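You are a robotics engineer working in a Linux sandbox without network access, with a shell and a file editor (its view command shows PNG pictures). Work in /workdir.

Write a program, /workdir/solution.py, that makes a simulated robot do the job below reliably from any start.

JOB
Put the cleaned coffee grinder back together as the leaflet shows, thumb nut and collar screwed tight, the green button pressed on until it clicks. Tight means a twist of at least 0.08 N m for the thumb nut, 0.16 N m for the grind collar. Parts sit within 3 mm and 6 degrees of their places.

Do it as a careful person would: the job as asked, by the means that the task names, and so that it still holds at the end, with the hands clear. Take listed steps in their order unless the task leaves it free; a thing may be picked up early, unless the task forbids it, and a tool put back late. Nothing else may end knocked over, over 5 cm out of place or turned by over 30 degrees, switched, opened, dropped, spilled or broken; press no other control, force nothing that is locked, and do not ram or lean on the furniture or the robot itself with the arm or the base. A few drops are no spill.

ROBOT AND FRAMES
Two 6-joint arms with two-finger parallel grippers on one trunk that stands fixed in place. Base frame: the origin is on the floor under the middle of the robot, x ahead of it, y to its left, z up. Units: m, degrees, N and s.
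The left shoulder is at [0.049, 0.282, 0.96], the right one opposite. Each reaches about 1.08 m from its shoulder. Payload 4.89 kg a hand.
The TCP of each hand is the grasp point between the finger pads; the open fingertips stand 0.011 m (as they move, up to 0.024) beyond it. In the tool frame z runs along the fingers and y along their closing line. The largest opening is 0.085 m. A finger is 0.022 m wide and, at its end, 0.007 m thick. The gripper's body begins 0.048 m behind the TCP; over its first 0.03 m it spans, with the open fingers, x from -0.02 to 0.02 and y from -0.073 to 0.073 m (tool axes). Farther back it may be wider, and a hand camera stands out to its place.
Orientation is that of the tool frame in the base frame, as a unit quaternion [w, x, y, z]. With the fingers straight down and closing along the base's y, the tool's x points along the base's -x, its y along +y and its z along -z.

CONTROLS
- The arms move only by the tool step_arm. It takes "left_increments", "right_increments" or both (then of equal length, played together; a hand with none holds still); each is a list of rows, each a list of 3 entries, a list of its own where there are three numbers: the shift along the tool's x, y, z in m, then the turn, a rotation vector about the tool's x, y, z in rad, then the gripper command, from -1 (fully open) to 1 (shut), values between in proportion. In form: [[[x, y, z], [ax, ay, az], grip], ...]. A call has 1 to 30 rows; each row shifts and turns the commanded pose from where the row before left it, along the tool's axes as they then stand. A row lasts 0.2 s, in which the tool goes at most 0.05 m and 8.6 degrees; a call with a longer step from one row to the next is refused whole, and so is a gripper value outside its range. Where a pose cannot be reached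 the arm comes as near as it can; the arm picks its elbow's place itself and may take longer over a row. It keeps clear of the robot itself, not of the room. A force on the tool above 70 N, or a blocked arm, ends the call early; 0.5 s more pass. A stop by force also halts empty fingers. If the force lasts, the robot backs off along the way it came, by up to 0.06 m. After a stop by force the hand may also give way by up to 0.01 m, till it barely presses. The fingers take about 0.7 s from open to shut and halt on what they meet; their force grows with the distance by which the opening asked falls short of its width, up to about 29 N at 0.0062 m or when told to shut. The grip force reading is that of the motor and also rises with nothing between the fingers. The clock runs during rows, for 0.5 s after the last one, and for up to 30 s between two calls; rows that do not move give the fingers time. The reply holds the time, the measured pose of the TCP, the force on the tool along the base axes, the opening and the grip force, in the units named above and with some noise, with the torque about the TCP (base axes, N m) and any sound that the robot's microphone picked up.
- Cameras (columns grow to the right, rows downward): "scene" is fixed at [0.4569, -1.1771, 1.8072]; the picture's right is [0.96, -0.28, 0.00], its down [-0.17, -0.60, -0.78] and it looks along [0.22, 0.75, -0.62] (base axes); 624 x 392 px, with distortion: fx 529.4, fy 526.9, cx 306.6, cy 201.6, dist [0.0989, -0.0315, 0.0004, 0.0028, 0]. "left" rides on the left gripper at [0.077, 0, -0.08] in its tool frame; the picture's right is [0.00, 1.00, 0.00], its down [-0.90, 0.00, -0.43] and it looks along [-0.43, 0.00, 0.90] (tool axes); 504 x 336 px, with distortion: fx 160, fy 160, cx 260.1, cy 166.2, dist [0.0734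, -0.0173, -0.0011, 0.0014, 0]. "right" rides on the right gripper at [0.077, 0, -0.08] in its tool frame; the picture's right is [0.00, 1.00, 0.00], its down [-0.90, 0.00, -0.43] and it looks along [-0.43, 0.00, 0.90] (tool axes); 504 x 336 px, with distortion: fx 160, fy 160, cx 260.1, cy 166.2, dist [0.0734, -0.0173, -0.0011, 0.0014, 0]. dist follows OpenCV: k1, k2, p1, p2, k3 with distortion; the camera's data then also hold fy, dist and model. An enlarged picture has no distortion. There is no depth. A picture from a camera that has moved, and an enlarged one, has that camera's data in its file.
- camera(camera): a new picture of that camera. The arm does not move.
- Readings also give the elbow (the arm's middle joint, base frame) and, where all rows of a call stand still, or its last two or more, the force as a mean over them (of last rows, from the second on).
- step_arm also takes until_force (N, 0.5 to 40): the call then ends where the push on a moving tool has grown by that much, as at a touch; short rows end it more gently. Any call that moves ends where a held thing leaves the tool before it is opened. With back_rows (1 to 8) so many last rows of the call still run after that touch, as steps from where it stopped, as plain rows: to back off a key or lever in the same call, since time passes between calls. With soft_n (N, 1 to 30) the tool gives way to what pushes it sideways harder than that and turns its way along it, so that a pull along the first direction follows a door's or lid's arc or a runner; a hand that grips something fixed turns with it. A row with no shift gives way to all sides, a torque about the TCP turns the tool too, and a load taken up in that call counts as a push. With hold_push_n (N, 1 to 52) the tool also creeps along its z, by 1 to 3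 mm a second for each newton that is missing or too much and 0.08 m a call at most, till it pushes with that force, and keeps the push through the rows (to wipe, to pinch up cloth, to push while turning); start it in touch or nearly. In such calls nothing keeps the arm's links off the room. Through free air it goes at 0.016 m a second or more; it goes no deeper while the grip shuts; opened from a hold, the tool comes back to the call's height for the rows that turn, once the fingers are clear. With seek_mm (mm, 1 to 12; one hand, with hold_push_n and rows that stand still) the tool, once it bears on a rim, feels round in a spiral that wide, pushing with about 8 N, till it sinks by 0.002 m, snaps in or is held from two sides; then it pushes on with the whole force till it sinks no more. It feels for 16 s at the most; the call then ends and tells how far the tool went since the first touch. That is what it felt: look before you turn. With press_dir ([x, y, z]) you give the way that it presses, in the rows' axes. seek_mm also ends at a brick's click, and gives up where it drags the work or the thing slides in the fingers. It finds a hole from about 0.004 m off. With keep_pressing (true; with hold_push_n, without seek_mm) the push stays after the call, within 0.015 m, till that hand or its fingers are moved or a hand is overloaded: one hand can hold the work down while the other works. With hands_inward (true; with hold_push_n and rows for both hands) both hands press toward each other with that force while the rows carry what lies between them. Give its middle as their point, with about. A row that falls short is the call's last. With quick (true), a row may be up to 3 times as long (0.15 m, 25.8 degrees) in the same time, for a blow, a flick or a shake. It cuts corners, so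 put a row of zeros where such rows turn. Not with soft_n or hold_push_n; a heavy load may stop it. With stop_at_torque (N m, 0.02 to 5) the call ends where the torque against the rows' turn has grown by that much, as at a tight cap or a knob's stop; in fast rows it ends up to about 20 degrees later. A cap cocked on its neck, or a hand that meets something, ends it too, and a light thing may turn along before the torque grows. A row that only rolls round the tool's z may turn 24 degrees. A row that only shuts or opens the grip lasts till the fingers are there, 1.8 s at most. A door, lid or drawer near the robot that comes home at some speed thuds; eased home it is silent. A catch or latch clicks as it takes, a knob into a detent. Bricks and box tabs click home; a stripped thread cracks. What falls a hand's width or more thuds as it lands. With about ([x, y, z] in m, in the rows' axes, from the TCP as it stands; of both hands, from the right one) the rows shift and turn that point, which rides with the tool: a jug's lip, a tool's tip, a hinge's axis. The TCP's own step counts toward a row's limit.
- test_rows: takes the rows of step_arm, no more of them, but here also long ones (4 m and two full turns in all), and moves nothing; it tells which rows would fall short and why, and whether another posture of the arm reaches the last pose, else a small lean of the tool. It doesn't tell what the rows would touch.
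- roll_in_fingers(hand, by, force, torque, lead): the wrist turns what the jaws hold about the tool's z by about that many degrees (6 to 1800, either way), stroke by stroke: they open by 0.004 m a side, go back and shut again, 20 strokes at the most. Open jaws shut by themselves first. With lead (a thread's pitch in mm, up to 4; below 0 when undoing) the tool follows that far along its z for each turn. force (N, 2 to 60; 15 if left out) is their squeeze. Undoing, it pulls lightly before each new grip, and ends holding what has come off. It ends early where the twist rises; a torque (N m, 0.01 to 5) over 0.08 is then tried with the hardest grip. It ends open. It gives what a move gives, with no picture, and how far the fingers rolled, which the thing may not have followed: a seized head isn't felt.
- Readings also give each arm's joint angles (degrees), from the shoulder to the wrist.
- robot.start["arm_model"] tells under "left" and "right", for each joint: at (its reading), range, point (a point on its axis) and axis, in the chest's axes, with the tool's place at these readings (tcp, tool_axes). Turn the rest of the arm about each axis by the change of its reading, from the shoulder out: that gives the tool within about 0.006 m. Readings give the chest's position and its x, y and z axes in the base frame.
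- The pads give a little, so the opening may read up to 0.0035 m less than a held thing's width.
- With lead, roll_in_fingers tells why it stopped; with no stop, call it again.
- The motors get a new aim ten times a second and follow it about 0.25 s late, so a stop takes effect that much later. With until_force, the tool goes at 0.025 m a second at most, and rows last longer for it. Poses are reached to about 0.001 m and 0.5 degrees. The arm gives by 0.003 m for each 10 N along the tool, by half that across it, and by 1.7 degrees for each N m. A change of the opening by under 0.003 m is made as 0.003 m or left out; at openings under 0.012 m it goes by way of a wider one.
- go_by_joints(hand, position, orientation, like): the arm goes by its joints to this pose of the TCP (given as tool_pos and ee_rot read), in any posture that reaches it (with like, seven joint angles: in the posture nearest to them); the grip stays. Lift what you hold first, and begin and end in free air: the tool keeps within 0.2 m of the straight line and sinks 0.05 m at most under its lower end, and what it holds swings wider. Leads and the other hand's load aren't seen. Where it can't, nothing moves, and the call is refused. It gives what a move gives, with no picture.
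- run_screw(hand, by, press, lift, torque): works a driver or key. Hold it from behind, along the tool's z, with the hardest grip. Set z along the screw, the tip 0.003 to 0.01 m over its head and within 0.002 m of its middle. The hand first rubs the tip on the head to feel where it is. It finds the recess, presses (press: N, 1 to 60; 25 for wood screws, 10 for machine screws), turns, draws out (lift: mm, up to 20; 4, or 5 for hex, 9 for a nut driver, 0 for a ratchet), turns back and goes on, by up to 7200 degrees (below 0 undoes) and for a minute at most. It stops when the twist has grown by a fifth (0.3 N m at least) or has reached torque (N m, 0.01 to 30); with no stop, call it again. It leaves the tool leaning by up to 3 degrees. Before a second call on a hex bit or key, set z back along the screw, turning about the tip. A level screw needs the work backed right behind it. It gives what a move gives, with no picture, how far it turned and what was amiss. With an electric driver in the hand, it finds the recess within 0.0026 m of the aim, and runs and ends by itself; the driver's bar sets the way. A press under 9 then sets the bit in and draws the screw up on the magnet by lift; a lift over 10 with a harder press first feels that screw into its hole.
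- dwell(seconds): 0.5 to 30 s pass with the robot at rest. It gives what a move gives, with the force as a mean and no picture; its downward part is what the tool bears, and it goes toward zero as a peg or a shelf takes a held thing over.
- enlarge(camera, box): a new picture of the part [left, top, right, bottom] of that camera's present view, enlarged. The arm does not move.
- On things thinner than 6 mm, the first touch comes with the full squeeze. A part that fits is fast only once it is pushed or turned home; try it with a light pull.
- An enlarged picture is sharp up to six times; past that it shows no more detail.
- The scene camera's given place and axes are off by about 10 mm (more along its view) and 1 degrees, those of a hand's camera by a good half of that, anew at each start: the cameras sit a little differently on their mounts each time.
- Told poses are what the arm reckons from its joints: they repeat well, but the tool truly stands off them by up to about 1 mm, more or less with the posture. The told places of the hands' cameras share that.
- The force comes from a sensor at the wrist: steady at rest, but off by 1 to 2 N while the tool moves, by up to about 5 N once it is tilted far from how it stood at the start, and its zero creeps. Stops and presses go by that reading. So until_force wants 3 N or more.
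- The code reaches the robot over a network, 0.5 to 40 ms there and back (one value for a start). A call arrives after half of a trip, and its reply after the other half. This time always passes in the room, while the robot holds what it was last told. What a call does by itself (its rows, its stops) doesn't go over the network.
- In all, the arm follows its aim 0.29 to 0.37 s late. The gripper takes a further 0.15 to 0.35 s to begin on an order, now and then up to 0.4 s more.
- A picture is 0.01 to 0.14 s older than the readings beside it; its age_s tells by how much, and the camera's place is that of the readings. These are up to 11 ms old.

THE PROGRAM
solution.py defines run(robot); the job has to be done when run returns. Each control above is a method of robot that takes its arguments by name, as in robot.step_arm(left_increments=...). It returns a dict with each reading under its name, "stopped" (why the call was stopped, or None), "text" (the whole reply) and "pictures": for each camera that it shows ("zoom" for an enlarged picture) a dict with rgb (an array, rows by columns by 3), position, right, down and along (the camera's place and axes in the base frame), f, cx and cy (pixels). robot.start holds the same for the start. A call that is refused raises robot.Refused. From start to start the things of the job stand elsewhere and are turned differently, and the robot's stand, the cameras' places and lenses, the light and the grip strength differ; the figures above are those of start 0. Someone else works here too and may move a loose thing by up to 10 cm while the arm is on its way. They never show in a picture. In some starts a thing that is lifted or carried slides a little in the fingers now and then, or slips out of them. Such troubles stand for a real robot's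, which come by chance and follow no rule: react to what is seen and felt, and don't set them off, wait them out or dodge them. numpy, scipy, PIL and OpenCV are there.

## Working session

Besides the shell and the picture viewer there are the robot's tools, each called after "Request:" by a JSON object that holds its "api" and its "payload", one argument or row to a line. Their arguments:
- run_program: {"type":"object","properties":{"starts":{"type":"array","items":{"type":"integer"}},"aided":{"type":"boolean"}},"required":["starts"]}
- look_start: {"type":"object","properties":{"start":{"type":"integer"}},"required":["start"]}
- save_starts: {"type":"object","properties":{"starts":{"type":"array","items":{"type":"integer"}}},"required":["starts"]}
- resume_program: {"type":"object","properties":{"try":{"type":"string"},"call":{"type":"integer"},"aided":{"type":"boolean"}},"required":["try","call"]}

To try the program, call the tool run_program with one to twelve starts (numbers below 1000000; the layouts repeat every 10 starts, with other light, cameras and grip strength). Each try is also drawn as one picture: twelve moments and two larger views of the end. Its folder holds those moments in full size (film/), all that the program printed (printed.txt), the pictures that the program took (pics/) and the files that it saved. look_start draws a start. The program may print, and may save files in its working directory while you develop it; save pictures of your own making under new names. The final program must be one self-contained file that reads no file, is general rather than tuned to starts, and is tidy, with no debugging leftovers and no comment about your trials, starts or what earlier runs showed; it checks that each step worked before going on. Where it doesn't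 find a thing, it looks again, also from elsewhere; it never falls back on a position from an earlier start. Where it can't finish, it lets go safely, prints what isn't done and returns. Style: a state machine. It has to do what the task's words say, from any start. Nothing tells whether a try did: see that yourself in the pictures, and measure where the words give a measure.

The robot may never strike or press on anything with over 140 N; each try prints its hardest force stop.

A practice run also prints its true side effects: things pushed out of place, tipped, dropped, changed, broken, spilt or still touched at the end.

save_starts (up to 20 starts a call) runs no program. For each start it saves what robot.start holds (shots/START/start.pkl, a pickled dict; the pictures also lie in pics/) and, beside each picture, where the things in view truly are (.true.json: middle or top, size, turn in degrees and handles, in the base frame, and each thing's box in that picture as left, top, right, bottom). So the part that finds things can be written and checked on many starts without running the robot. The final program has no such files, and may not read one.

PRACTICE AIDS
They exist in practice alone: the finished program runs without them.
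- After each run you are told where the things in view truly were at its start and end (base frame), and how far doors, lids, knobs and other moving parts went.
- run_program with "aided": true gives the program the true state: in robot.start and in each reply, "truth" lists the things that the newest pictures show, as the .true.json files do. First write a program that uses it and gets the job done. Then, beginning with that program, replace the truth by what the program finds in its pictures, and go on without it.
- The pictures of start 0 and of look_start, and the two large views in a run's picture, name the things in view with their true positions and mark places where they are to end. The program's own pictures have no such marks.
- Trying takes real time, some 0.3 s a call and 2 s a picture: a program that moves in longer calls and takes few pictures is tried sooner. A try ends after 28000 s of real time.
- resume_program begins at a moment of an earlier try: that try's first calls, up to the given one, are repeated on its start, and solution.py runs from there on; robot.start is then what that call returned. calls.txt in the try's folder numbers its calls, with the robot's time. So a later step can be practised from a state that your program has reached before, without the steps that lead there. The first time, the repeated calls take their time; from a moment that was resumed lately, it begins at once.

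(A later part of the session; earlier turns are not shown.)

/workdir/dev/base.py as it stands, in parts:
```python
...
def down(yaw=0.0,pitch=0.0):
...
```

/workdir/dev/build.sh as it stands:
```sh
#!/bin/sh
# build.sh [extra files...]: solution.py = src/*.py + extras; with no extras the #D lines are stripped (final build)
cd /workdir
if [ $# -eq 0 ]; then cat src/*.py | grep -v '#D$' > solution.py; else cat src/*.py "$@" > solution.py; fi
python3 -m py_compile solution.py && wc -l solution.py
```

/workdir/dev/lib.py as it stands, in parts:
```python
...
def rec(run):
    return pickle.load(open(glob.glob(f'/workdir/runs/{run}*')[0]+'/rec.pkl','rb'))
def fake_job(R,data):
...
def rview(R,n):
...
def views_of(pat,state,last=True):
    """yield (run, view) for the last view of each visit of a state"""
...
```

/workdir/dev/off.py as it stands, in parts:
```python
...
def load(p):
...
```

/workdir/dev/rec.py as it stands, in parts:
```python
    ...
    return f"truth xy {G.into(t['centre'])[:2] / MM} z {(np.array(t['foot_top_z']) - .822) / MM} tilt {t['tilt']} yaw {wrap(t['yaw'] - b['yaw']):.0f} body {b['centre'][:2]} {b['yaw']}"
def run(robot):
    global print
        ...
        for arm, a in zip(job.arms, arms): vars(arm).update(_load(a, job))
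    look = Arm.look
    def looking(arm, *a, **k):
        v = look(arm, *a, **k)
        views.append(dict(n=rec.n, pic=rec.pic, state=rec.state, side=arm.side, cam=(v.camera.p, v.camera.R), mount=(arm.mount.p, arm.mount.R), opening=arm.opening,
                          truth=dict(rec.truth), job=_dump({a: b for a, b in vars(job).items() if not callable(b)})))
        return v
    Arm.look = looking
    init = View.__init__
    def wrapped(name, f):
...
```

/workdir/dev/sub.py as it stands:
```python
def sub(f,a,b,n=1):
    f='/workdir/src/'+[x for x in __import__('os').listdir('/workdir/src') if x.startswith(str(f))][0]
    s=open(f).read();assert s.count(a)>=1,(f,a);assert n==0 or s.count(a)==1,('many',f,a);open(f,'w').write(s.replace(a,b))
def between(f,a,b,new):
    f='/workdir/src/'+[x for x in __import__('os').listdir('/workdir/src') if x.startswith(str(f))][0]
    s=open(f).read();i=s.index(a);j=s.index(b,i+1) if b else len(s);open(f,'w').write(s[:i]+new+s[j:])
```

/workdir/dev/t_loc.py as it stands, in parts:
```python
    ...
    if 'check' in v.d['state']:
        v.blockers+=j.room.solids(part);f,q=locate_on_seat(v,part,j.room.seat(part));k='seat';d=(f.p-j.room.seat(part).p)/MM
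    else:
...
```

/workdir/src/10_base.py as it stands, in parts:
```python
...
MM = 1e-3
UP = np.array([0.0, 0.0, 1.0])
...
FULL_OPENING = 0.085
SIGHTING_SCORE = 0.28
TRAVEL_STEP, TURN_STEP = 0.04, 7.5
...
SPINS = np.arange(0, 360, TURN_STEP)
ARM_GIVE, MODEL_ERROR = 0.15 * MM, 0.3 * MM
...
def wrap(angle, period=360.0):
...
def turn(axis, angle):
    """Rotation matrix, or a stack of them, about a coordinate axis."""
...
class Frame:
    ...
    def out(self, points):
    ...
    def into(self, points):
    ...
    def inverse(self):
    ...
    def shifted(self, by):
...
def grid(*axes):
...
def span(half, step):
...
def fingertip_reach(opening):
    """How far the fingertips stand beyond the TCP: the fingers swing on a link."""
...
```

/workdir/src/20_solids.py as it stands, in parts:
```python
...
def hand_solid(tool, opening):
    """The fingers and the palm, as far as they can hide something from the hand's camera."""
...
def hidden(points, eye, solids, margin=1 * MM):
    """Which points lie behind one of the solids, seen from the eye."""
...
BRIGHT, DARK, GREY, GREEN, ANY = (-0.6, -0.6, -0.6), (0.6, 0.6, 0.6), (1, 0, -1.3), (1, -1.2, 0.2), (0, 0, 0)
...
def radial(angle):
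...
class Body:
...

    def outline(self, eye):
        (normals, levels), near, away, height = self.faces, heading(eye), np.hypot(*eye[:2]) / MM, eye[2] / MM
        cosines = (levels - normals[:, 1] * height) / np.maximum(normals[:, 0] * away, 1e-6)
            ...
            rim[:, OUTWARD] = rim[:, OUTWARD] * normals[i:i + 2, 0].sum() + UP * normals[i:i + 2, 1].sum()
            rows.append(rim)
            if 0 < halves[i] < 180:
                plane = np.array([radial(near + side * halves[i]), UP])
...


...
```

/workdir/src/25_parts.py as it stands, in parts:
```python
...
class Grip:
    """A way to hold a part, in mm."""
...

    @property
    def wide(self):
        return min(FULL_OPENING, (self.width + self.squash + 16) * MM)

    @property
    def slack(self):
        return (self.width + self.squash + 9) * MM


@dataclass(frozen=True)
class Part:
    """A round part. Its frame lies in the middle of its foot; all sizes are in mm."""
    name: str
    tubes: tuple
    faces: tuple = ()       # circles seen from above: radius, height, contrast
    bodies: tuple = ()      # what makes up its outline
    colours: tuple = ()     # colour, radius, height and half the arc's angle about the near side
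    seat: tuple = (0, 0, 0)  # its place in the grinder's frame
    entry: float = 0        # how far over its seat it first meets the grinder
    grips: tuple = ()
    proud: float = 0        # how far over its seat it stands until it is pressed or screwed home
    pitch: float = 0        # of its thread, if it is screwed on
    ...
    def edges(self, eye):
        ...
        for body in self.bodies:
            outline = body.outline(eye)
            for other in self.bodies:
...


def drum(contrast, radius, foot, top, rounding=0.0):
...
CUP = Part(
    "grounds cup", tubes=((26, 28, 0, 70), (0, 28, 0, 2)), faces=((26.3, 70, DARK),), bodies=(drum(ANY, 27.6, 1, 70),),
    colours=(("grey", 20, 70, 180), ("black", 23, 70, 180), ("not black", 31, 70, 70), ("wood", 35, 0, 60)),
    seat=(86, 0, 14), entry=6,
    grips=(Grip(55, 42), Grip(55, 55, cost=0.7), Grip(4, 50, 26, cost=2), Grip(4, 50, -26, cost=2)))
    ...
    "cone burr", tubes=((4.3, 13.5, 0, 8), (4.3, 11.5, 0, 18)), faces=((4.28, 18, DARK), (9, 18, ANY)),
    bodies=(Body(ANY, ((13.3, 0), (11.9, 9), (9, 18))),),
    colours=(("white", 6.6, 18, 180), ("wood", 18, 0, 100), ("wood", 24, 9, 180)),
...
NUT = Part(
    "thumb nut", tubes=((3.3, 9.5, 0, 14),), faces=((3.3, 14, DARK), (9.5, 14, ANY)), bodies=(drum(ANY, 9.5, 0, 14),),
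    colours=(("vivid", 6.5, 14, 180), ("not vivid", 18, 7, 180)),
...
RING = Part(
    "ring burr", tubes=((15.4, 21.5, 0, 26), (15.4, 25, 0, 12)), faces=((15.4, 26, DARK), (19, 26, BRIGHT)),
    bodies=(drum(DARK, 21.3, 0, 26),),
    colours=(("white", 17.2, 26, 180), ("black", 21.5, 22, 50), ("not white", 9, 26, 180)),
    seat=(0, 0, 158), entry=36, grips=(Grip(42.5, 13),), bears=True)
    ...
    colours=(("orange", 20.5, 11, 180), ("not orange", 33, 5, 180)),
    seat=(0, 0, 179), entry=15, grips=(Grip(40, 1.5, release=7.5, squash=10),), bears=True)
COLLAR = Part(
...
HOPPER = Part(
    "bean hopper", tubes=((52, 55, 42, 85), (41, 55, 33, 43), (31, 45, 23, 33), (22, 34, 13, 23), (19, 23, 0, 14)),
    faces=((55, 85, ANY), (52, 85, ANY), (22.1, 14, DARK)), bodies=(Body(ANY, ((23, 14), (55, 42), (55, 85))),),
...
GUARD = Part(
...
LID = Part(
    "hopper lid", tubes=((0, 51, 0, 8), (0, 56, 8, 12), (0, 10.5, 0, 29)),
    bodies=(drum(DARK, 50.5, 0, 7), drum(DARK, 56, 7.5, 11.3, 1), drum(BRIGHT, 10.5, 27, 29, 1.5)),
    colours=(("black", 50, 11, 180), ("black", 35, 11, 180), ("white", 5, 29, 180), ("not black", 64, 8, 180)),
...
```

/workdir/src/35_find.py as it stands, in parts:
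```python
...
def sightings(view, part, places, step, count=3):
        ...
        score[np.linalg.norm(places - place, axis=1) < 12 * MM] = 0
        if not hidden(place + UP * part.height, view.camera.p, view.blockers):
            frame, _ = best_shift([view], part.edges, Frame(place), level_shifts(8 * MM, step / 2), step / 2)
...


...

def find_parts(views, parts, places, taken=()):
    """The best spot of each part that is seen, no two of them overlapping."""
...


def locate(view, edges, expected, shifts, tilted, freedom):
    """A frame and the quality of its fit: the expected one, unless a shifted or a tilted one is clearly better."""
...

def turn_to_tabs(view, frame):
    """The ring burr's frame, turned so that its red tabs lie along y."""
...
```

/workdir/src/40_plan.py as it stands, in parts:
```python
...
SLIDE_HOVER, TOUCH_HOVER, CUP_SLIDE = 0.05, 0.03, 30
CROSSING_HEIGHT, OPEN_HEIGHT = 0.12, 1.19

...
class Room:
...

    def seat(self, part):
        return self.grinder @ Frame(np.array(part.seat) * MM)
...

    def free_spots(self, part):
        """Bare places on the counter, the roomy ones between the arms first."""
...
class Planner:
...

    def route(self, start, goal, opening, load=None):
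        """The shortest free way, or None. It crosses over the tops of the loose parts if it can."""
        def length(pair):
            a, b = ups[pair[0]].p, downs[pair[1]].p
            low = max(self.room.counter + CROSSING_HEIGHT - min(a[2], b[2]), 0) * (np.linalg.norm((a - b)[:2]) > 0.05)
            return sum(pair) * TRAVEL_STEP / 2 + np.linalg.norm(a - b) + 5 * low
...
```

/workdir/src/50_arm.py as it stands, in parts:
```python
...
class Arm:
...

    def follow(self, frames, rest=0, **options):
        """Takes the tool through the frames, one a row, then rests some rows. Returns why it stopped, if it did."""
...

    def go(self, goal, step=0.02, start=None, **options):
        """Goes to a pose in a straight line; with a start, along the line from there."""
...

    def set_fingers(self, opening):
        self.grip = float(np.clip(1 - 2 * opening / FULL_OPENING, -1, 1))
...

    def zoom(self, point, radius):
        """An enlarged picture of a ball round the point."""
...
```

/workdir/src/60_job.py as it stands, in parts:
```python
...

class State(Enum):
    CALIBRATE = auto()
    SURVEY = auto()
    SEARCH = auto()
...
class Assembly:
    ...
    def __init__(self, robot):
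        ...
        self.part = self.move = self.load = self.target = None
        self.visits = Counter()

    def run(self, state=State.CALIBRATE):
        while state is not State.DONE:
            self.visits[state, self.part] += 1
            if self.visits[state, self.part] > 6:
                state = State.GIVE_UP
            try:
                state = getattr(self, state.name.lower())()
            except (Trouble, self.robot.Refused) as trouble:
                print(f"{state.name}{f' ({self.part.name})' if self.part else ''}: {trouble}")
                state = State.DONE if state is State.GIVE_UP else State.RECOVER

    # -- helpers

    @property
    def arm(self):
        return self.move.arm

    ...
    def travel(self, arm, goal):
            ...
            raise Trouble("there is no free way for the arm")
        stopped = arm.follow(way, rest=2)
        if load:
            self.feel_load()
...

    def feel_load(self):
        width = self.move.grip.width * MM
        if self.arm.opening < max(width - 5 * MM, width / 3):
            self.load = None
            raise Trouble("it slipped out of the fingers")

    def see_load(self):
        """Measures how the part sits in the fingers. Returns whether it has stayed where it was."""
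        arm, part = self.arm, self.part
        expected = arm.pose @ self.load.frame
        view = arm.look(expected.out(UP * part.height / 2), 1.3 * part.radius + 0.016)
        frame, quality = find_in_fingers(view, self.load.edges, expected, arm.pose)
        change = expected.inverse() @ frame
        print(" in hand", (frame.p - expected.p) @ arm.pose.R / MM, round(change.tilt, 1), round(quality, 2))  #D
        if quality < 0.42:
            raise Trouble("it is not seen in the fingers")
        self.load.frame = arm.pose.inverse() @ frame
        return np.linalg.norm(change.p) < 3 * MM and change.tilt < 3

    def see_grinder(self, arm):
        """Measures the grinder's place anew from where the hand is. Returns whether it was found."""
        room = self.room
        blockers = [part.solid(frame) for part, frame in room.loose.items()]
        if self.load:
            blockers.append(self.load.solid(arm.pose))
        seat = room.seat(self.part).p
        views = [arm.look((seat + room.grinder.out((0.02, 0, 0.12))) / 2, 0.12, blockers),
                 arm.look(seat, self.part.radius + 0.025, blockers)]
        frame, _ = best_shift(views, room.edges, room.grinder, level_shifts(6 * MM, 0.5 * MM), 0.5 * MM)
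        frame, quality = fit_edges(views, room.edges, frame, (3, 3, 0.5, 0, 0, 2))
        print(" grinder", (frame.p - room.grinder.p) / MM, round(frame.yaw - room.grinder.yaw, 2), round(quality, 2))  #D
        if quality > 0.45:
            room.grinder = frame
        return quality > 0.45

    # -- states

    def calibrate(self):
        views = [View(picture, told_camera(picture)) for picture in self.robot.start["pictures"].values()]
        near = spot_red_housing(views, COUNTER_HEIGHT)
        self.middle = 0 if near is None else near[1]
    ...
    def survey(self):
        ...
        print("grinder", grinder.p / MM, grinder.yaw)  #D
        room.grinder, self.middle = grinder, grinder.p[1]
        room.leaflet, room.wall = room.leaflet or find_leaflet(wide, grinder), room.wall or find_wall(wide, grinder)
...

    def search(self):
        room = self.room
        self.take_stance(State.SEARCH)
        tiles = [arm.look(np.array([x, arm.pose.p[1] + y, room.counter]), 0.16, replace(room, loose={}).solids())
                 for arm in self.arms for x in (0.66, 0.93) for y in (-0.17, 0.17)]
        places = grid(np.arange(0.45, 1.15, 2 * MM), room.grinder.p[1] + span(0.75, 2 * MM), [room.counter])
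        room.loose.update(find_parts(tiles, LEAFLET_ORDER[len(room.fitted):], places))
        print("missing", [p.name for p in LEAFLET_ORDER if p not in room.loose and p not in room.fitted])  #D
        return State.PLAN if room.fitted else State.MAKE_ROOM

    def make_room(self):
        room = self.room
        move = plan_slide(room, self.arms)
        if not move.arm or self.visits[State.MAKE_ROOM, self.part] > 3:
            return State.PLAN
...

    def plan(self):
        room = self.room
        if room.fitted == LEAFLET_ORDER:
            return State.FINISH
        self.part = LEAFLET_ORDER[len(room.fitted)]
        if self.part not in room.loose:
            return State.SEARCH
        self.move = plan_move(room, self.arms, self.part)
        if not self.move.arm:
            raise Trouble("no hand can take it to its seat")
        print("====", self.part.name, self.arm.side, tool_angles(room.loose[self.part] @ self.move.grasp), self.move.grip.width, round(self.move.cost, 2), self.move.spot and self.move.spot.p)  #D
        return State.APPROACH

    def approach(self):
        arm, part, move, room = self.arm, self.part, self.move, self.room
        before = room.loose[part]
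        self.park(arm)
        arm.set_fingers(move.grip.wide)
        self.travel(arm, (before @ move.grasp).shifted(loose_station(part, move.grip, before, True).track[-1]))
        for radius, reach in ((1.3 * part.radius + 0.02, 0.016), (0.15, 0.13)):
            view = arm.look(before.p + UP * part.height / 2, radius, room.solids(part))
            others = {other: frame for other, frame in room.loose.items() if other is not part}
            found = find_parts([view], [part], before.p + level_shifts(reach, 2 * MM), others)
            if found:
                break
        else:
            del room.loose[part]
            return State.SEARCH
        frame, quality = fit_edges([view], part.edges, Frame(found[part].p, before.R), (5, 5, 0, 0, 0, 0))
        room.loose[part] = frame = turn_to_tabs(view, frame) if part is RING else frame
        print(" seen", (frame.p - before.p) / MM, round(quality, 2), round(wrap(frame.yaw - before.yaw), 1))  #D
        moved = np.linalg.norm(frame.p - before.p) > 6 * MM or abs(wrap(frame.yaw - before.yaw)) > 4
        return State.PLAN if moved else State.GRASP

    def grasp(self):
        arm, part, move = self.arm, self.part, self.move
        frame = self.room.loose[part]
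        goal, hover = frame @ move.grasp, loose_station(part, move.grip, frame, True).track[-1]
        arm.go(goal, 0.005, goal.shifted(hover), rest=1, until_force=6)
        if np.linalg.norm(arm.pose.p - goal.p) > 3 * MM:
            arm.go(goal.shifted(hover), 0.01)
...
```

```bash
cd /workdir/dev; python3 - <<'E'
from sub import *
sub(25,"Grip(40, 1.5, release=7.5, squash=10)","Grip(37, 0.3, release=7.5, squash=13)")
sub(25,"((13.3, 0), (11.9, 9), (9, 18))","((13.4, 0), (12.1, 9), (9, 18))")
sub(25,"drum(DARK, 56, 7.5, 11.3, 1)","drum(DARK, 55.8, 7.5, 11.3, 1)")
sub(25,"faces=((3.3, 14, DARK)","faces=((3.2, 14, DARK)")
sub(10,"SIGHTING_SCORE = 0.28","SIGHTING_SCORE, FAIR_FIT, GOOD_FIT = 0.28, 0.45, 0.86")

between(35,"def locate(view","def turn_to_tabs",'''def locate(views, edges, expected, shifts, tilted, freedom, enough=GOOD_FIT):
    """A frame and the quality of its fit: the expected one, unless a shifted or a tilted one is clearly better."""
    frame, quality = fit_edges(views, edges, expected, (1, 1, 1, 0, 0, 0), reaches=(9, 5, 3, 3))
    for starts, free in (([expected], (*freedom[:3], 0, 0, 0)), (tilted, freedom)):
        if quality < enough:
            start, _ = max((best_shift(views, edges, start, shifts, 1.5 * MM) for start in starts), key=lambda s: s[1])
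            other = fit_edges(views, edges, start, free, reaches=(9, 5, 3, 3))
            frame, quality = other if other[1] > quality + 1 - GOOD_FIT else (frame, quality)
    return frame, quality


def locate_in_fingers(view, load):
    """The frame of a held part, which may have slid or swung between the pads. The view is in the tool frame."""
    pads = Frame(0.012 * UP)
    swung = [pads @ Frame(R=R) @ pads.inverse() @ load.frame for R in turn("y", span(36, 6))]
    shifts = grid(span(0.018, 1.5 * MM), [0], span(0.024, 1.5 * MM))
    return locate([view], load.edges, load.frame, shifts, swung, (3, 1, 3, 0.5, 4, 0.5))


def locate_on_seat(views, part, seat, enough):
    """The frame of a part that has been let go over its seat: it may be stuck or cocked."""
    middle = seat @ Frame(UP * part.height / 3)
    tilts = [turn("z", way) @ turn("y", tilt) @ turn("z", -way) for way in range(0, 360, 45) for tilt in (8, 18)]
    shifts = grid(*[span(8 * MM, 2 * MM)] * 2, np.arange(0, 0.031, 3 * MM))
    return locate(views, part.edges, seat, shifts, [middle @ Frame(R=R) @ middle.inverse() @ seat for R in tilts],
                  (3, 3, 3, 4, 4, 0), enough)


''')
sub(35,"        if not hidden(place + UP * part.height, view.camera.p, view.blockers):",
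"""        rim = place + radial(np.arange(0, 360, 30)) * part.colours[0][1] * MM + UP * part.colours[0][2] * MM
        if hidden(rim, view.camera.p, view.blockers).mean() < 0.5:""")

sub(40,"CROSSING_HEIGHT, OPEN_HEIGHT = 0.12, 1.19","CROSSING_HEIGHT, OPEN_HEIGHT = 0.096, 1.19")
sub(40,'''    def route(self, start, goal, opening, load=None):''','''    def floor(self, opening, load):
        """The TCP's height from which the hand and its load pass over all loose parts."""
        return self.room.counter + CROSSING_HEIGHT + (np.hypot(*load.frame.p[::2]) if load else fingertip_reach(opening))

    def route(self, start, goal, opening, load):''')
sub(40,"max(self.room.counter + CROSSING_HEIGHT - min(a[2], b[2]), 0)","max(self.floor(opening, load) - min(a[2], b[2]), 0)")

between(50,"    def follow(self","    def go(self",'''    @property
    def holding(self):
        return self.opening > 1.5 * MM and self.read("grasp_force") > 0.8

    def step(self, rows, **options):
        """Plays the rows. Returns why they were stopped, if they were."""
        for first in range(0, len(rows), 30):
            self.reply = self.robot.step_arm(**{f"{self.side}_increments": rows[first:first + 30]}, **options)
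            self.sounds += str(self.reply.get("heard", ""))
            if self.reply["stopped"]:
                return self.reply["stopped"]
        return None

    def follow(self, frames, rest=0, **options):
        """Takes the tool through the frames, one a row, then rests some rows."""
        poses = [self.pose, *frames]
        poses += poses[-1:] * rest
        return self.step([[a.into(b.p).tolist(), Rotation.from_matrix(a.R.T @ b.R).as_rotvec().round(9).tolist(), self.grip]
                          for a, b in zip(poses, poses[1:])], **options)

''')
between(50,"    def set_fingers","    def zoom",'''    def set_fingers(self, *openings):
        """Drives the fingers to each of the openings in turn."""
        grips = np.clip(1 - 2 * np.array(openings) / FULL_OPENING, -1, 1).tolist()
        self.grip = grips[-1]
        self.step([[[0.0] * 3, [0.0] * 3, grip] for grip in grips + [self.grip] * 2])

''')
sub(50,'''    def calibrate(self):''','''    def look_in_hand(self, point, radius):
        """An enlarged view round a point, both in the tool frame."""
        return View(self.zoom(self.pose.out(point), radius), self.mount, [hand_solid(Frame(), self.opening)])

    def calibrate(self):''')

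sub(60,'''        self.visits = Counter()

''','''        self.troubled = False   # something has gone wrong since the last survey
        self.felt = False       # the part was felt to come to rest on its seat
        self.fast = False       # it has been pressed or screwed home
        self.visits = Counter()

''')
between(60,"    def run(self, state","    # -- helpers",'''    def run(self, state=State.CALIBRATE):
        while state is not State.DONE:
            self.visits[state, self.part] += 1
            if self.visits[state, self.part] > MOST_VISITS:
                state = State.GIVE_UP
            state = self.attempt(getattr(self, state.name.lower())) or State.RECOVER

    def attempt(self, action):
        """What the action returns, or None if it runs into trouble."""
        try:
            return action()
        except (Trouble, self.robot.Refused) as trouble:
            print(f"{self.part.name if self.part else 'grinder'}: {trouble}")
            return None

''')
sub(60,"\n\nclass State(Enum):","MOST_VISITS = 9\n\n\nclass State(Enum):")
sub(60,'''        stopped = arm.follow(way, rest=2)
        if load:''','''        high = max((i + 1 for i, pose in enumerate(way) if pose.p[2] > planner.floor(arm.opening, load) - 0.02), default=0)
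        stopped = high and arm.follow(way[:high], rest=2)
        stopped = stopped or way[high:] and arm.follow(way[high:], rest=2, until_force=10)
        if load:''')
between(60,"    def feel_load","    def see_grinder",'''    def feel_load(self):
        if not self.arm.holding:
            raise Trouble("it slipped out of the fingers")

    def look_at_part(self, frame, radius=None):
        part = self.part
        return self.arm.look(frame.out(UP * part.height / 2), radius or 1.3 * part.radius + 0.02, self.room.solids(part))

    def see_load(self):
        """Measures how the part sits in the fingers. Returns whether it has stayed where it was."""
        part, before = self.part, self.load.frame
        view = self.arm.look_in_hand(before.out(UP * part.height / 2), 1.3 * part.radius + 0.016)
        frame, quality = locate_in_fingers(view, self.load)
        change = before.inverse() @ frame
        print(" in hand", (frame.p - before.p) / MM, round(change.tilt, 1), round(quality, 2))  #D
        if quality < 0.8 * FAIR_FIT:
            raise Trouble("it is not seen in the fingers")
        self.load.frame = frame
        return np.linalg.norm(change.p) < 3 * MM and change.tilt < 3

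    def step_round(self, centre):
        """Takes the hand round a point, for a second look at it."""
        arm = self.arm
        poses = [arm.pose.swung(centre, angle).shifted(rise * UP) for angle in (60, -60, 30, -30, 0) for rise in (0.02, 0.005)]
        self.travel(arm, poses[(Planner(arm, self.room).costs(*stack(poses), arm.opening) < 4).argmax()])

    def choose_target(self):
        """Picks the spin at which the held part is best put down. Returns whether there is one."""
        arm, station, grasp = self.arm, self.station, self.load.frame.inverse()
        planner, targets = Planner(arm, self.room), spins(station.frame, SPINS)
        costs = planner.station_costs(station, self.move.grip, grasp)
        costs += [abs(planner.yaw_change(arm.pose, target @ grasp)) / 600 for target in targets]
        if station.keyed:
            costs[SPINS % 180 != 0] = np.inf
        self.target = targets[costs.argmin()]
        return np.isfinite(costs.min())

    def choose_spot(self):
        """Picks a bare spot for the held part, other than the last one tried."""
        tried = self.move.spot
        for self.move.spot in self.room.free_spots(self.part):
            if not (tried and np.linalg.norm(tried.p - self.move.spot.p) < 0.1) and self.choose_target():
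                return
        raise Trouble("there is no bare spot for it")

    def lower_and_let_go(self, depth):
        arm = self.arm
        arm.shift(-depth * UP, 0.003, until_force=4)
        self.load = None
        arm.set_fingers(self.move.grip.wide)
        arm.shift(loose_station(self.part, self.move.grip, None, False).track[-1], 0.01)

    def carry_aside(self):
        self.choose_spot()
        self.travel(self.arm, self.goal.shifted(self.station.track[-1]))

''')
sub(60,"        if quality > 0.45:\n            room.grinder = frame\n        return quality > 0.45","""        if quality < FAIR_FIT:
            raise Trouble("the grinder is not where it was")
        room.grinder = frame""")
sub(60," from where the hand is. Returns whether it was found."," from where the hand is.")
sub(60,"room.grinder, self.middle = grinder, grinder.p[1]","room.grinder, self.middle, self.troubled = grinder, grinder.p[1], False")
between(60,"    def plan(self):","def run(robot)",'''    def plan(self):
        room = self.room
        if room.fitted == LEAFLET_ORDER:
            return State.FINISH
        self.part = LEAFLET_ORDER[len(room.fitted)]
        if self.troubled:
            return State.SURVEY
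        if self.part not in room.loose:
            return State.SEARCH
        self.move = plan_move(room, self.arms, self.part)
        if not self.move.arm:
            raise Trouble("no hand can take it to its seat")
        print("====", self.part.name, self.arm.side, tool_angles(room.loose[self.part] @ self.move.grasp), self.move.grip.width, round(self.move.cost, 2), self.move.spot and self.move.spot.p)  #D
        return State.APPROACH

    def approach(self):
        arm, part, move, room = self.arm, self.part, self.move, self.room
        before = room.loose[part]
        self.park(arm)
        arm.set_fingers(move.grip.wide)
        self.travel(arm, (before @ move.grasp).shifted(loose_station(part, move.grip, before, True).track[-1]))
        view = self.look_at_part(before)
        frame, _ = best_shift([view], part.edges, before, level_shifts(0.012, 0.6 * MM), 0.6 * MM)
        frame, quality = fit_edges([view], part.edges, frame, (5, 5, 0, 0, 0, 0))
        frame = turn_to_tabs(view, frame) if part is RING else frame
        print(" seen", (frame.p - before.p) / MM, round(quality, 2), round(wrap(frame.yaw - before.yaw), 1))  #D
        if quality < 0.6:
            del room.loose[part]
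            room.loose.update(find_parts([self.look_at_part(before, 0.15)], [part], room.places(before.p, 0.13, 0.13), room.loose))
            return State.PLAN
        room.loose[part] = frame
        moved = np.linalg.norm(frame.p - before.p) > 5 * MM or abs(wrap(frame.yaw - before.yaw)) > 4
        return State.PLAN if moved else State.GRASP

    def grasp(self):
        arm, part, grip = self.arm, self.part, self.move.grip
        frame = self.room.loose[part]
        goal, hover = frame @ self.move.grasp, loose_station(part, grip, frame, True).track[-1]
        arm.go(goal, 0.005, goal.shifted(hover), rest=1, until_force=6)
        if np.linalg.norm(arm.pose.p - goal.p) > 3 * MM:
            arm.go(goal.shifted(hover), 0.01)
            raise Trouble("the hand met something on its way down")
        arm.set_fingers(*np.linspace(grip.width + grip.squash + 3, grip.width, 5) * MM if grip.squash else [0])
        print(" width", arm.opening, arm.read("grasp_force"), arm.force, (arm.pose.p - goal.p) / MM)  #D
        load, self.felt = Load(part, arm.pose.inverse() @ frame), False
        caught = arm.holding and abs(arm.opening / MM - grip.width) < 3.5
        self.fast = caught and arm.shift(hover, 0.005, rest=1, until_force=10) and arm.holding
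        if self.fast or not caught or not arm.holding:
            arm.set_fingers(grip.wide)
            arm.go(goal.shifted(hover), 0.01, rest=2)
            return State.CHECK if self.fast else State.PLAN
        self.load = load
        del self.room.loose[part]
        return State.CARRY

    def carry(self):
        arm = self.arm
        if not self.choose_target():
            raise Trouble("it cannot be put down as it is held")
        hover = self.goal.shifted(self.station.track[-1])
        self.travel(arm, hover if self.move.spot else Planner(arm, self.room).vantage(hover, arm.opening, self.load))
        return State.SET_DOWN if self.move.spot else State.ALIGN

    def set_down(self):
        arm = self.arm
        unmoved = self.attempt(self.see_load)
        if unmoved is False:
            return State.CARRY
        if arm.go(self.goal.shifted(5 * MM * UP), 0.004, until_force=4) and unmoved:
            raise Trouble("something stands on the spot meant for it")
        self.room.loose[self.part] = self.target
        self.lower_and_let_go(0.012)
        return State.PLAN

    def align(self):
        before = self.room.grinder
        self.see_grinder(self.arm)
        self.target = self.room.grinder @ before.inverse() @ self.target
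        if not self.see_load():
            return State.CARRY
        self.travel(self.arm, self.goal.shifted(self.station.track[-1]))
        return State.SLIDE_IN if self.part is CUP else State.SEAT

    def slide_in(self):
        """Slides the cup between the rails until it touches the housing, then back to its place."""
        arm, front = self.arm, self.room.grinder.R[:, 0]
        hover, start = arm.pose, self.goal.shifted((CUP_SLIDE * front + 2 * UP) * MM)
        if not arm.go(start, 0.003, until_force=5):
            arm.go(start.shifted(-(CUP_SLIDE + 7) * MM * front), 0.0015, start, until_force=4)
            print(" in", self.shortfall)  #D
            self.feel_load()
            if self.shortfall[0] < 0:
                arm.shift(3 * MM * front, rest=1)
                self.felt = bool(arm.shift(-6 * MM * UP, 0.001, until_force=4))
                print(" down", self.shortfall)  #D
                return State.RELEASE
            arm.go(start, 0.003, until_force=8)
        arm.go(hover, 0.005, until_force=8)
        return State.CARRY

    def seat(self):
        """Lowers the part until it rests, or as far as the fingers can follow it."""
        arm, part, release = self.arm, self.part, self.move.grip.release
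        rest, width, hover = release + part.proud, arm.opening, self.goal.shifted(self.station.track[-1])
        limit = rest + (9 if release else 2.5)
        touched = arm.go(self.goal.shifted((release or rest - 4) * MM * UP), 0.003 if part is GUARD else 0.002, hover, until_force=5)
        print(" down", self.shortfall, arm.force)  #D
        if self.shortfall[2] > limit and arm.holding:
            arm.bear_on(-UP, 6, seek_mm=3)
            print(" sought", self.shortfall, arm.force)  #D
        kept = arm.holding and abs(arm.opening - width) < 4 * MM
        if self.shortfall[2] < limit or not kept:
            self.felt = bool(touched and kept and not release)
            return State.RELEASE
        if arm.shift((hover.p - arm.pose.p) * UP, 0.004, until_force=15):
            return State.RELEASE
        if self.station.keyed:
            tries = self.visits[State.SEAT, part]
            self.load.frame = spins(self.load.frame, [4 * tries * (-1) ** tries])[0]
        return State.CARRY

    def release(self):
        arm, part = self.arm, self.part
        away = self.goal.shifted(self.station.track[2])
        self.load, self.room.loose[part] = None, self.room.seat(part).shifted(part.proud * MM * UP)
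        arm.set_fingers(self.move.grip.slack)
        arm.shift(max(away.p[2] - arm.pose.p[2], 0) * UP, 0.008, rest=2)
        return State.CHECK

    def check(self):
        """Looks whether the part sits in its place, if need be from two sides."""
        part, room, views = self.part, self.room, []
        place = room.seat(part).shifted((0 if self.fast else part.proud) * MM * UP)
        for again in (False, True):
            if again:
                self.step_round(place.p)
            views.append(self.look_at_part(place))
            frame, quality = locate_on_seat(views, part, place, FAIR_FIT if self.felt else GOOD_FIT)
            print(" sits", place.into(frame.p) / MM, round(frame.tilt, 1), round(quality, 2), self.felt)  #D
            if quality > FAIR_FIT and np.linalg.norm(frame.p - place.p) < 3 * MM and frame.tilt < 5:
                if part.proud and not self.fast:
                    return State.SCREW if part.pitch else State.PRESS
                room.fitted += (part,)
                del room.loose[part]
                return State.PLAN
        room.loose[part] = frame
        if quality < FAIR_FIT:
            del room.loose[part]
            raise Trouble("it is not on its seat")
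        return State.PLAN

    def press(self):
        """Presses the button on with the shut fingertips, harder and harder until it clicks."""
        arm, pose = plan_press(self.room, self.arms_by_choice, self.part)
        if not arm:
            raise Trouble("no hand can press it")
        print(" press with", arm.side, tool_angles(pose))  #D
        self.move.arm = arm
        self.park(arm)
        arm.set_fingers(0)
        self.travel(arm, pose.shifted(0.015 * UP))
        arm.sounds = ""
        arm.go(pose.shifted(-4 * MM * UP), 0.003, until_force=4)
        for force in (18, 28, 40, 52):
            arm.bear_on(-UP, force)
            print(" press", (arm.pose.p - pose.p) / MM, arm.force)  #D
            self.fast = self.felt = "snap" in arm.sounds or "click" in arm.sounds
            if self.fast:
                break
        arm.go(pose.shifted(TOUCH_HOVER * UP), 0.008)
        arm.set_fingers(self.move.grip.slack)
        return State.CHECK if self.fast else State.PLAN

    def screw(self):
        """Turns the part down its thread, stroke by stroke, until it is tight."""
        part, room, slack = self.part, self.room, self.move.grip.slack
        arm, stroke = plan_stroke(room, self.arms_by_choice, part)
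        if not arm:
            raise Trouble("no hand can turn it")
        self.move.arm, before = arm, room.grinder
        print(" stroke", arm.side, len(stroke), tool_angles(stroke[0]))  #D
        self.park(arm)
        arm.set_fingers(slack)
        self.travel(arm, stroke[0].shifted(0.035 * UP))
        self.see_grinder(arm)
        axis, stroke = room.grinder.p, [frame.shifted(-before.p) for frame in stroke]
        if arm.go(stroke[0].shifted(axis), 0.005, until_force=6):
            raise Trouble("the hand met something on its way down")
        turned, needed, sweep = 0, 360 * part.proud / part.pitch, (len(stroke) - 1) * TURN_STEP
        while turned < needed + 1000 and not self.fast:
            arm.set_fingers(0)
            start, step = arm.pose, TURN_STEP if turned + sweep < needed - 150 else TURN_STEP / 2
            stopped = arm.follow([start.swung(axis, -angle).shifted(-(0.3 + part.pitch * angle / 360) * MM * UP)
                                  for angle in np.arange(step, sweep + 1, step)], stop_at_torque=part.torque + 0.04)
            done = (tool_angles(start)[0] - tool_angles(arm.pose)[0] + 20) % 360 - 20
            turned, strain = turned + done, arm.force
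            print(" turned", round(turned), arm.force, arm.read("wrist_torque")[2], arm.opening)  #D
            arm.set_fingers(slack)
            axis = axis + (strain - arm.force) * (1, 1, 0) * ARM_GIVE / 2
            arm.follow([frame.shifted(axis) for frame in stroke[max(0, round(done / TURN_STEP))::-1]], rest=1)
            self.fast = self.felt = bool(stopped and self.tighten(axis))
        arm.shift(0.035 * UP, 0.008, rest=2)
        return State.CHECK if self.fast else State.PLAN

    def tighten(self, axis):
        """Turns on in small steps. Returns whether the twist has risen well over that asked for."""
        arm, enough = self.arm, 1.5 * self.part.torque + 0.08
        idle = arm.steady_twist(axis)
        arm.set_fingers(0)
        for _ in range(30):
            arm.follow([arm.pose.swung(axis, -0.8)], rest=2)
            print(round(arm.twist(axis) - idle, 2), end=" ")  #D
            tight = arm.twist(axis) - idle > enough and arm.steady_twist(axis) - idle > enough - 0.03
            if tight:
                break
        arm.set_fingers(self.move.grip.slack)
        return tight

    def recover(self):
        """Has what is held put aside, and then everything looked over anew."""
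        self.troubled = True
        if not self.load:
            return State.SURVEY
        self.arm.follow([], rest=4)
        if self.arm.holding:
            self.choose_spot()
            return State.CARRY
        if not self.move.spot and np.hypot(*self.shortfall[:2]) < 15:
            return State.RELEASE
        self.load = None
        return State.SURVEY

    def give_up(self):
        if self.load:
            self.attempt(self.carry_aside)
            self.attempt(lambda: self.lower_and_let_go(self.arm.pose.p[2] - self.room.counter))
        return State.FINISH

    def finish(self):
        if self.room.grinder:
            self.attempt(self.park)
        left = [part.name for part in LEAFLET_ORDER if part not in self.room.fitted]
        print(f"Not done: still to be fitted are {', '.join(left)}." if left else "The grinder is put together.")
        return State.DONE


''')
sub(60,"return np.linalg.norm(change.p) < 3 * MM and change.tilt < 3","return bool(np.linalg.norm(change.p) < 3 * MM and change.tilt < 3)")
sub(60,'''        places = grid(np.arange(0.45, 1.15, 2 * MM), room.grinder.p[1] + span(0.75, 2 * MM), [room.counter])
        room.loose.update(find_parts(tiles, LEAFLET_ORDER[len(room.fitted):], places))''','''        room.loose.update(find_parts(tiles, LEAFLET_ORDER[len(room.fitted):], room.places((0.8, self.middle), 0.35, 0.75)))''')
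sub(40,'''    def free_spots(self, part):''','''    def places(self, middle, depth, width):
        """A fine grid on the counter that spans so far to either side of a point."""
        return grid(middle[0] + span(depth, 2 * MM), middle[1] + span(width, 2 * MM), [self.counter])

    def free_spots(self, part):''')
s=open('rec.py').read()
s=s.replace("""    look = Arm.look
    def looking(arm, *a, **k):
        v = look(arm, *a, **k)
        views.append(dict(n=rec.n, pic=rec.pic, state=rec.state, side=arm.side, cam=(v.camera.p, v.camera.R),""","""    look, lih = Arm.look, Arm.look_in_hand
    def looking(arm, *a, f=look, **k):
        v = f(arm, *a, **k); cam = v.camera if f is look else arm.pose @ arm.mount
        views.append(dict(n=rec.n, pic=rec.pic, state=rec.state, side=arm.side, cam=(cam.p, cam.R), hand=f is lih,""").replace("    Arm.look = looking\n","    Arm.look = looking; Arm.look_in_hand = lambda arm, *a: looking(arm, *a, f=lih)\n").replace("        Arm.look = look\n","        Arm.look = look; Arm.look_in_hand = lih\n")
open('rec.py','w').write(s)
E
sed -i 's/locate_on_seat(v,part,j.room.seat(part))/locate_on_seat([v],part,j.room.seat(part).shifted(UP*MM*part.proud*(not getattr(j,"fast",1))),GOOD_FIT)/' t_loc.py
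./build.sh dev/rec.py; ./py <<'E'
# approach: quality at the right place vs with the part absent (expected place shifted onto bare counter)
import collections
D=collections.defaultdict(lambda:[[],[],[]])
for v in views_of('019*','approach:',False):
    j=v.job;part=j.part
    if v.focal[0]<200 and part not in (HOPPER,LID,CUP): continue
    v.blockers+=j.room.solids(part);b=j.room.loose[part]
    for k,bb in enumerate((b,b.shifted(v.tool.R[:,1]*(.02+part.radius*.5)),b.shifted(-v.tool.R[:,1]*(.02+part.radius)))):
        f,_=best_shift([v],part.edges,bb,level_shifts(.012,.6*MM),.6*MM);f,q=fit_edges([v],part.edges,f,(5,5,0,0,0,0));D[part.name][min(k,1)].append(q)
        if k==0: D[part.name][2].append(np.linalg.norm((f.p-v.truth[part.name].p)[:2])/MM)
        if k==0 and q<.7: print(v.tag,part.name,q)
for k,(a,b,c) in D.items(): print(k,len(a),'good',np.percentile(a,(0,50)),'bad',np.percentile(b,(50,100)),'err',np.percentile(c,(50,100)))
E
```

```text
1875 solution.py
20:46 grounds cup 0.5904761904761905
20:47 grounds cup 0.6666666666666666
20:64 grounds cup 0.660377358490566
20:81 grounds cup 0.3793103448275862
20:82 grounds cup 0.5042735042735043
20:99 grounds cup 0.5904761904761905
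20:100 grounds cup 0.6826923076923077
20:116 grounds cup 0.6571428571428571
20:133 grounds cup 0.6698113207547169
25:45 grounds cup 0.6646341463414634
28:61 grounds cup 0.26229508196721313
28:62 grounds cup 0.359375
28:88 grounds cup 0.6363636363636364
28:122 grounds cup 0.6634615384615384
29:80 grounds cup 0.675
green button 10 good [0.86 0.95] bad [0.   0.22] err [0.47 1.57]
grounds cup 31 good [0.26 0.71] bad [0.28 0.48] err [  0.59 429.05]
paddle wheel 7 good [0.78 0.9 ] bad [0.24 0.4 ] err [0.9  1.03]
cone burr 6 good [0.8  0.89] bad [0.36 0.5 ] err [0.67 1.2 ]
thumb nut 9 good [0.82 0.95] bad [0.45 0.51] err [0.81 1.4 ]
ring burr 8 good [0.93 0.97] bad [0.16 0.27] err [0.62 1.65]
gasket 3 good [0.94 0.97] bad [0.23 0.43] err [0.82 1.02]
grind collar 3 good [0.89 0.91] bad [0.3  0.35] err [0.85 1.  ]
bean hopper 2 good [0.92 0.94] bad [0.33 0.35] err [1.47 1.48]
finger guard 2 good [0.93 0.96] bad [0.25 0.29] err [0.79 1.  ]
hopper lid 2 good [0.87 0.88] bad [0.3  0.32] err [1.22 1.34]
```

```bash
cd /workdir; W=504 python3 dev/pp.py 019_start20:46,81 019_start28:61,88 019_start25:45 019_start23:56
```

```text
(no output)
```

View /tmp/m.png

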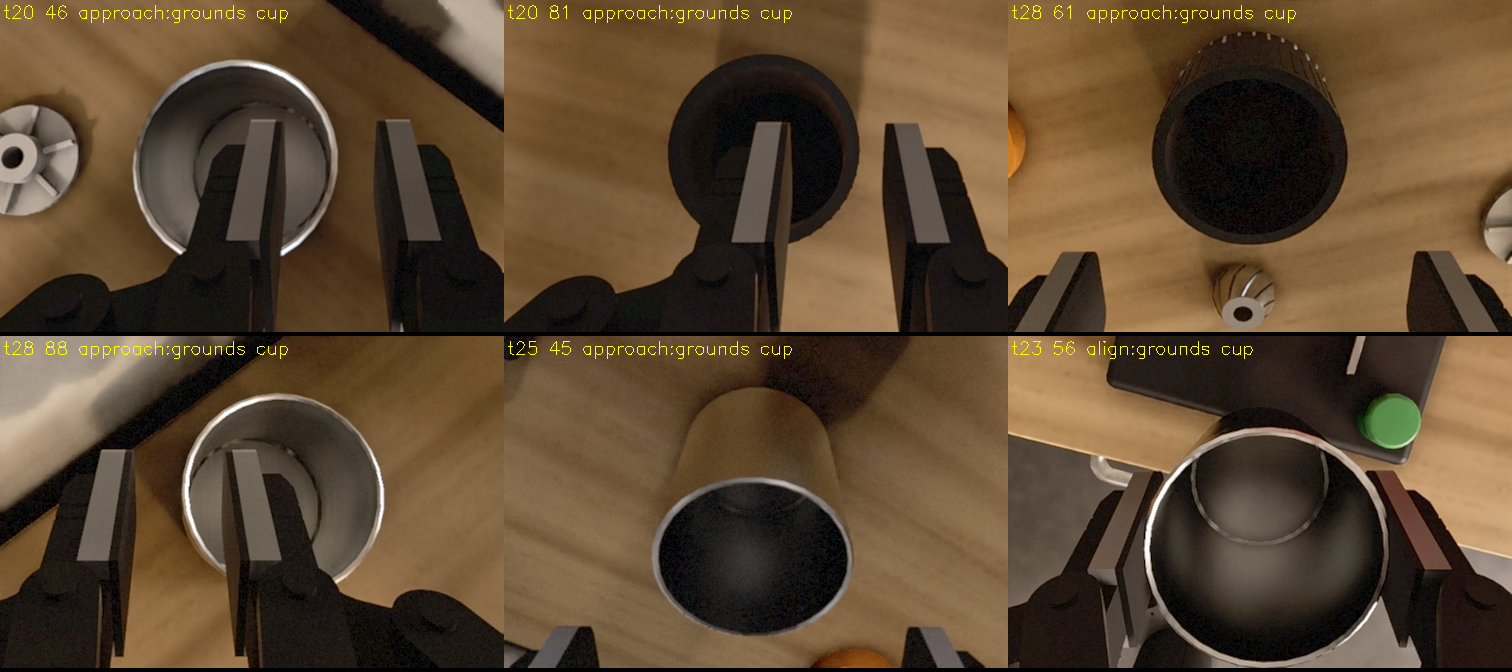

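```bash
cd /workdir/dev; python3 - <<'E'
from sub import *
sub(20,"    def outline(self, eye):\n        (normals","    def outline(self, eye, without):\n        \"\"\"Its outline as the eye sees it, except on the given circles.\"\"\"\n        (normals")
sub(20,"            rows.append(rim)\n","            rows.append(rim[:0] if (radius, z) in without else rim)\n")
sub(25,"outline = body.outline(eye)","outline = body.outline(eye, [face[:2] for face in self.faces])")
sub(25,"faces=((26.3, 70, DARK),), bodies=(drum(ANY, 27.6, 1, 70),),","faces=((26.3, 70, DARK), (27.8, 70, BRIGHT)),\n    bodies=(drum(ANY, 27.8, 1, 70),),")
E
cat > t_search.py <<'E'
from lib import *
import collections,lib
from multiprocessing import Pool
for a in sys.argv[2:]: exec(a,vars(lib))
def one(d):
    R=pickle.load(open(d+'/rec.pkl','rb'));N=[v['n'] for v in R['views'] if v['state'].startswith('search')];out=[]
    for k in range(0,min(len(N),32),8):
        V=[rview(R,n) for n in N[k:k+8]];room=V[0].job.room;T=V[-1].truth
        if not T: continue
        for v in V: v.blockers+=replace(room,loose={}).solids()
        places=room.places((.8,room.grinder.p[1]),.35,.75)
        for p in lib.LEAFLET_ORDER[len(room.fitted):]:
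            if p.name not in T or T[p.name].p[2]>.83: continue
            g=0;b=(0,'')
            for v in V:
                for s,f in sightings(v,p,places,.002):
                    e=np.linalg.norm(f.p-T[p.name].p)
                    if e<.008: g=max(g,s)
                    elif e>.03: b=max(b,(s,min(T,key=lambda n:np.linalg.norm(T[n].p-f.p))[:7]+f" {d[-2:]}:{v.d['n']}"))
            out.append((p.name,k//8,g,b,f"{d[-2:]}:{N[k]}"))
    return out
with Pool(2) as P: O=sum(P.map(one,sorted(glob.glob('/workdir/runs/'+sys.argv[1]))),[])
for p in LEAFLET_ORDER:
    o=[x for x in O if x[0]==p.name];g=sorted((round(x[2],2),x[1],x[4]) for x in o);b=sorted(((round(x[3][0],2),x[3][1]) for x in o),reverse=True)
    print(f'{p.name:13s}',len(o),'med',g[len(g)//2][0],'low',*[f'{a}/s{s}({t})' for a,s,t in g[:3]],'| bad',*[f'{a}({t})' for a,t in b[:2]])
E
time python3 t_search.py '019*'
```

```text
green button  12 med 0.69 low 0.66/s0(28:11) 0.66/s0(29:11) 0.67/s0(26:11) | bad 0.11(leaflet 28:17) 0.1(thumb n 24:17)
grounds cup   18 med 0.54 low 0/s2(20:70) 0/s2(28:67) 0.45/s0(23:11) | bad 0.37(grind c 28:51) 0.36(grind c 27:12)
paddle wheel  19 med 0.79 low 0.74/s2(26:94) 0.74/s2(28:67) 0.76/s0(26:11) | bad 0.42(cone bu 29:38) 0.39(cone bu 22:13)
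cone burr     21 med 0.67 low 0/s3(20:88) 0.56/s3(28:77) 0.58/s1(21:109) | bad 0.6(paddle  20:91) 0.59(paddle  24:13)
thumb nut     24 med 0.73 low 0/s2(25:119) 0.61/s3(25:129) 0.64/s0(26:11) | bad 0.4(body 28:50) 0.39(grinder 27:16)
ring burr     24 med 0.71 low 0/s1(29:37) 0.42/s0(29:11) 0.42/s2(29:139) | bad 0.21(bean ho 22:16) 0.2(grind c 26:101)
gasket        25 med 0.74 low 0.62/s0(27:11) 0.64/s0(24:11) 0.68/s1(25:102) | bad 0.34(ring bu 28:79) 0.31(ring bu 28:50)
grind collar  25 med 0.52 low 0.24/s0(26:11) 0.31/s1(26:37) 0.33/s2(26:94) | bad 0.27(hopper  26:43) 0.27(grounds 24:12)
bean hopper   25 med 0.48 low 0/s3(25:129) 0.27/s2(25:119) 0.27/s2(28:67) | bad 0.29(finger  25:120) 0.28(finger  20:88)
finger guard  25 med 0.79 low 0.2/s2(20:70) 0.58/s2(28:67) 0.62/s0(21:11) | bad 0.62(grind c 28:50) 0.61(grind c 28:11)
hopper lid    25 med 0.78 low 0/s3(25:129) 0.72/s3(28:77) 0.73/s1(22:280) | bad 0.16(leaflet 25:125) 0.16(grounds 26:99)
real	4m32.373s
user	8m25.781s
sys	0m16.845s
```

```bash
cd /workdir/dev; python3 - <<'E'
from sub import *
sub(10,"SIGHTING_SCORE, FAIR_FIT, GOOD_FIT = 0.28, 0.45, 0.86","SIGHTING_SCORE, FAIR_FIT, CLEAR_FIT, GOOD_FIT = 0.15, 0.45, 0.6, 0.86")
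between(35,"def find_parts(","def locate(views",'''def locate_standing(view, part, expected):
    """The frame of a part that stands about where it is expected, or None."""
    frame, _ = best_shift([view], part.edges, expected, level_shifts(0.012, 0.6 * MM), 0.6 * MM)
    frame, quality = fit_edges([view], part.edges, frame, (5, 5, 0, 0, 0, 0))
    print(" seen", part.name, (frame.p - expected.p)[:2] / MM, round(quality, 2))  #D
    if quality < CLEAR_FIT:
        return None
    return turn_to_tabs(view, frame) if part is RING else frame


''')
between(60,"    def look_at_part","    def see_load",'''    def look_at(self, arm, part, frame, radius=None):
        return arm.look(frame.out(UP * part.height / 2), radius or 1.3 * part.radius + 0.02, self.room.solids(part))

    def look_for(self, parts, views, places):
        """Takes a closer look at the likeliest spots in each arm's views, and notes the parts found there."""
        loose, tries = self.room.loose, Counter()
        seen = [(score, arm, part, frame) for arm, view in views for part in parts
                for score, frame in sightings(view, part, places, 2 * MM) if score > SIGHTING_SCORE]
        for _, arm, part, frame in sorted(seen, key=lambda sighting: -sighting[0]):
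            vacant = all(np.linalg.norm(frame.p - loose[other].p) > max(part.radius, other.radius) for other in loose)
            if vacant and part not in loose and tries[part] < 4:
                tries[part] += 1
                frame = locate_standing(self.look_at(arm, part, frame), part, frame)
                if frame:
                    loose[part] = frame

''')
sub(60,"self.look_at_part(place)","self.look_at(self.arm, part, place)")
between(60,"    def search(self):","    def make_room",'''    def search(self):
        room, stances = self.room, self.visits[State.SEARCH, self.part]
        self.take_stance(State.SEARCH)
        known, room.loose = room.loose, room.loose if stances > 1 else {}
        tiles = [(arm, arm.look(np.array([x, arm.pose.p[1] + y, room.counter]), 0.16, room.solids()))
                 for arm in self.arms for x in (0.66, 0.93) for y in (-0.17, 0.17)]
        self.look_for(room.missing, tiles, room.places((0.8, self.middle), 0.35, 0.75))
        room.loose = {**known, **room.loose}
        print("missing", [p.name for p in room.missing])  #D
        if room.missing and stances < len(STANCES):
            return State.SEARCH
        return State.PLAN if self.part else State.MAKE_ROOM

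''')
between(60,"        view = self.look_at_part(before)","        room.loose[part] = frame\n        moved",'''        frame = locate_standing(self.look_at(arm, part, before), part, before)
        if not frame:
            del room.loose[part]
            self.look_for([part], [(arm, self.look_at(arm, part, before, 0.15))], room.places(before.p, 0.13, 0.13))
            return State.PLAN
''')
sub(40,'''    def seat(self, part):''','''    @property
    def missing(self):
        return [part for part in LEAFLET_ORDER if part not in self.fitted and part not in self.loose]

    def seat(self, part):''')
E
./build.sh dev/rec.py
```

```text
1891 solution.py
```

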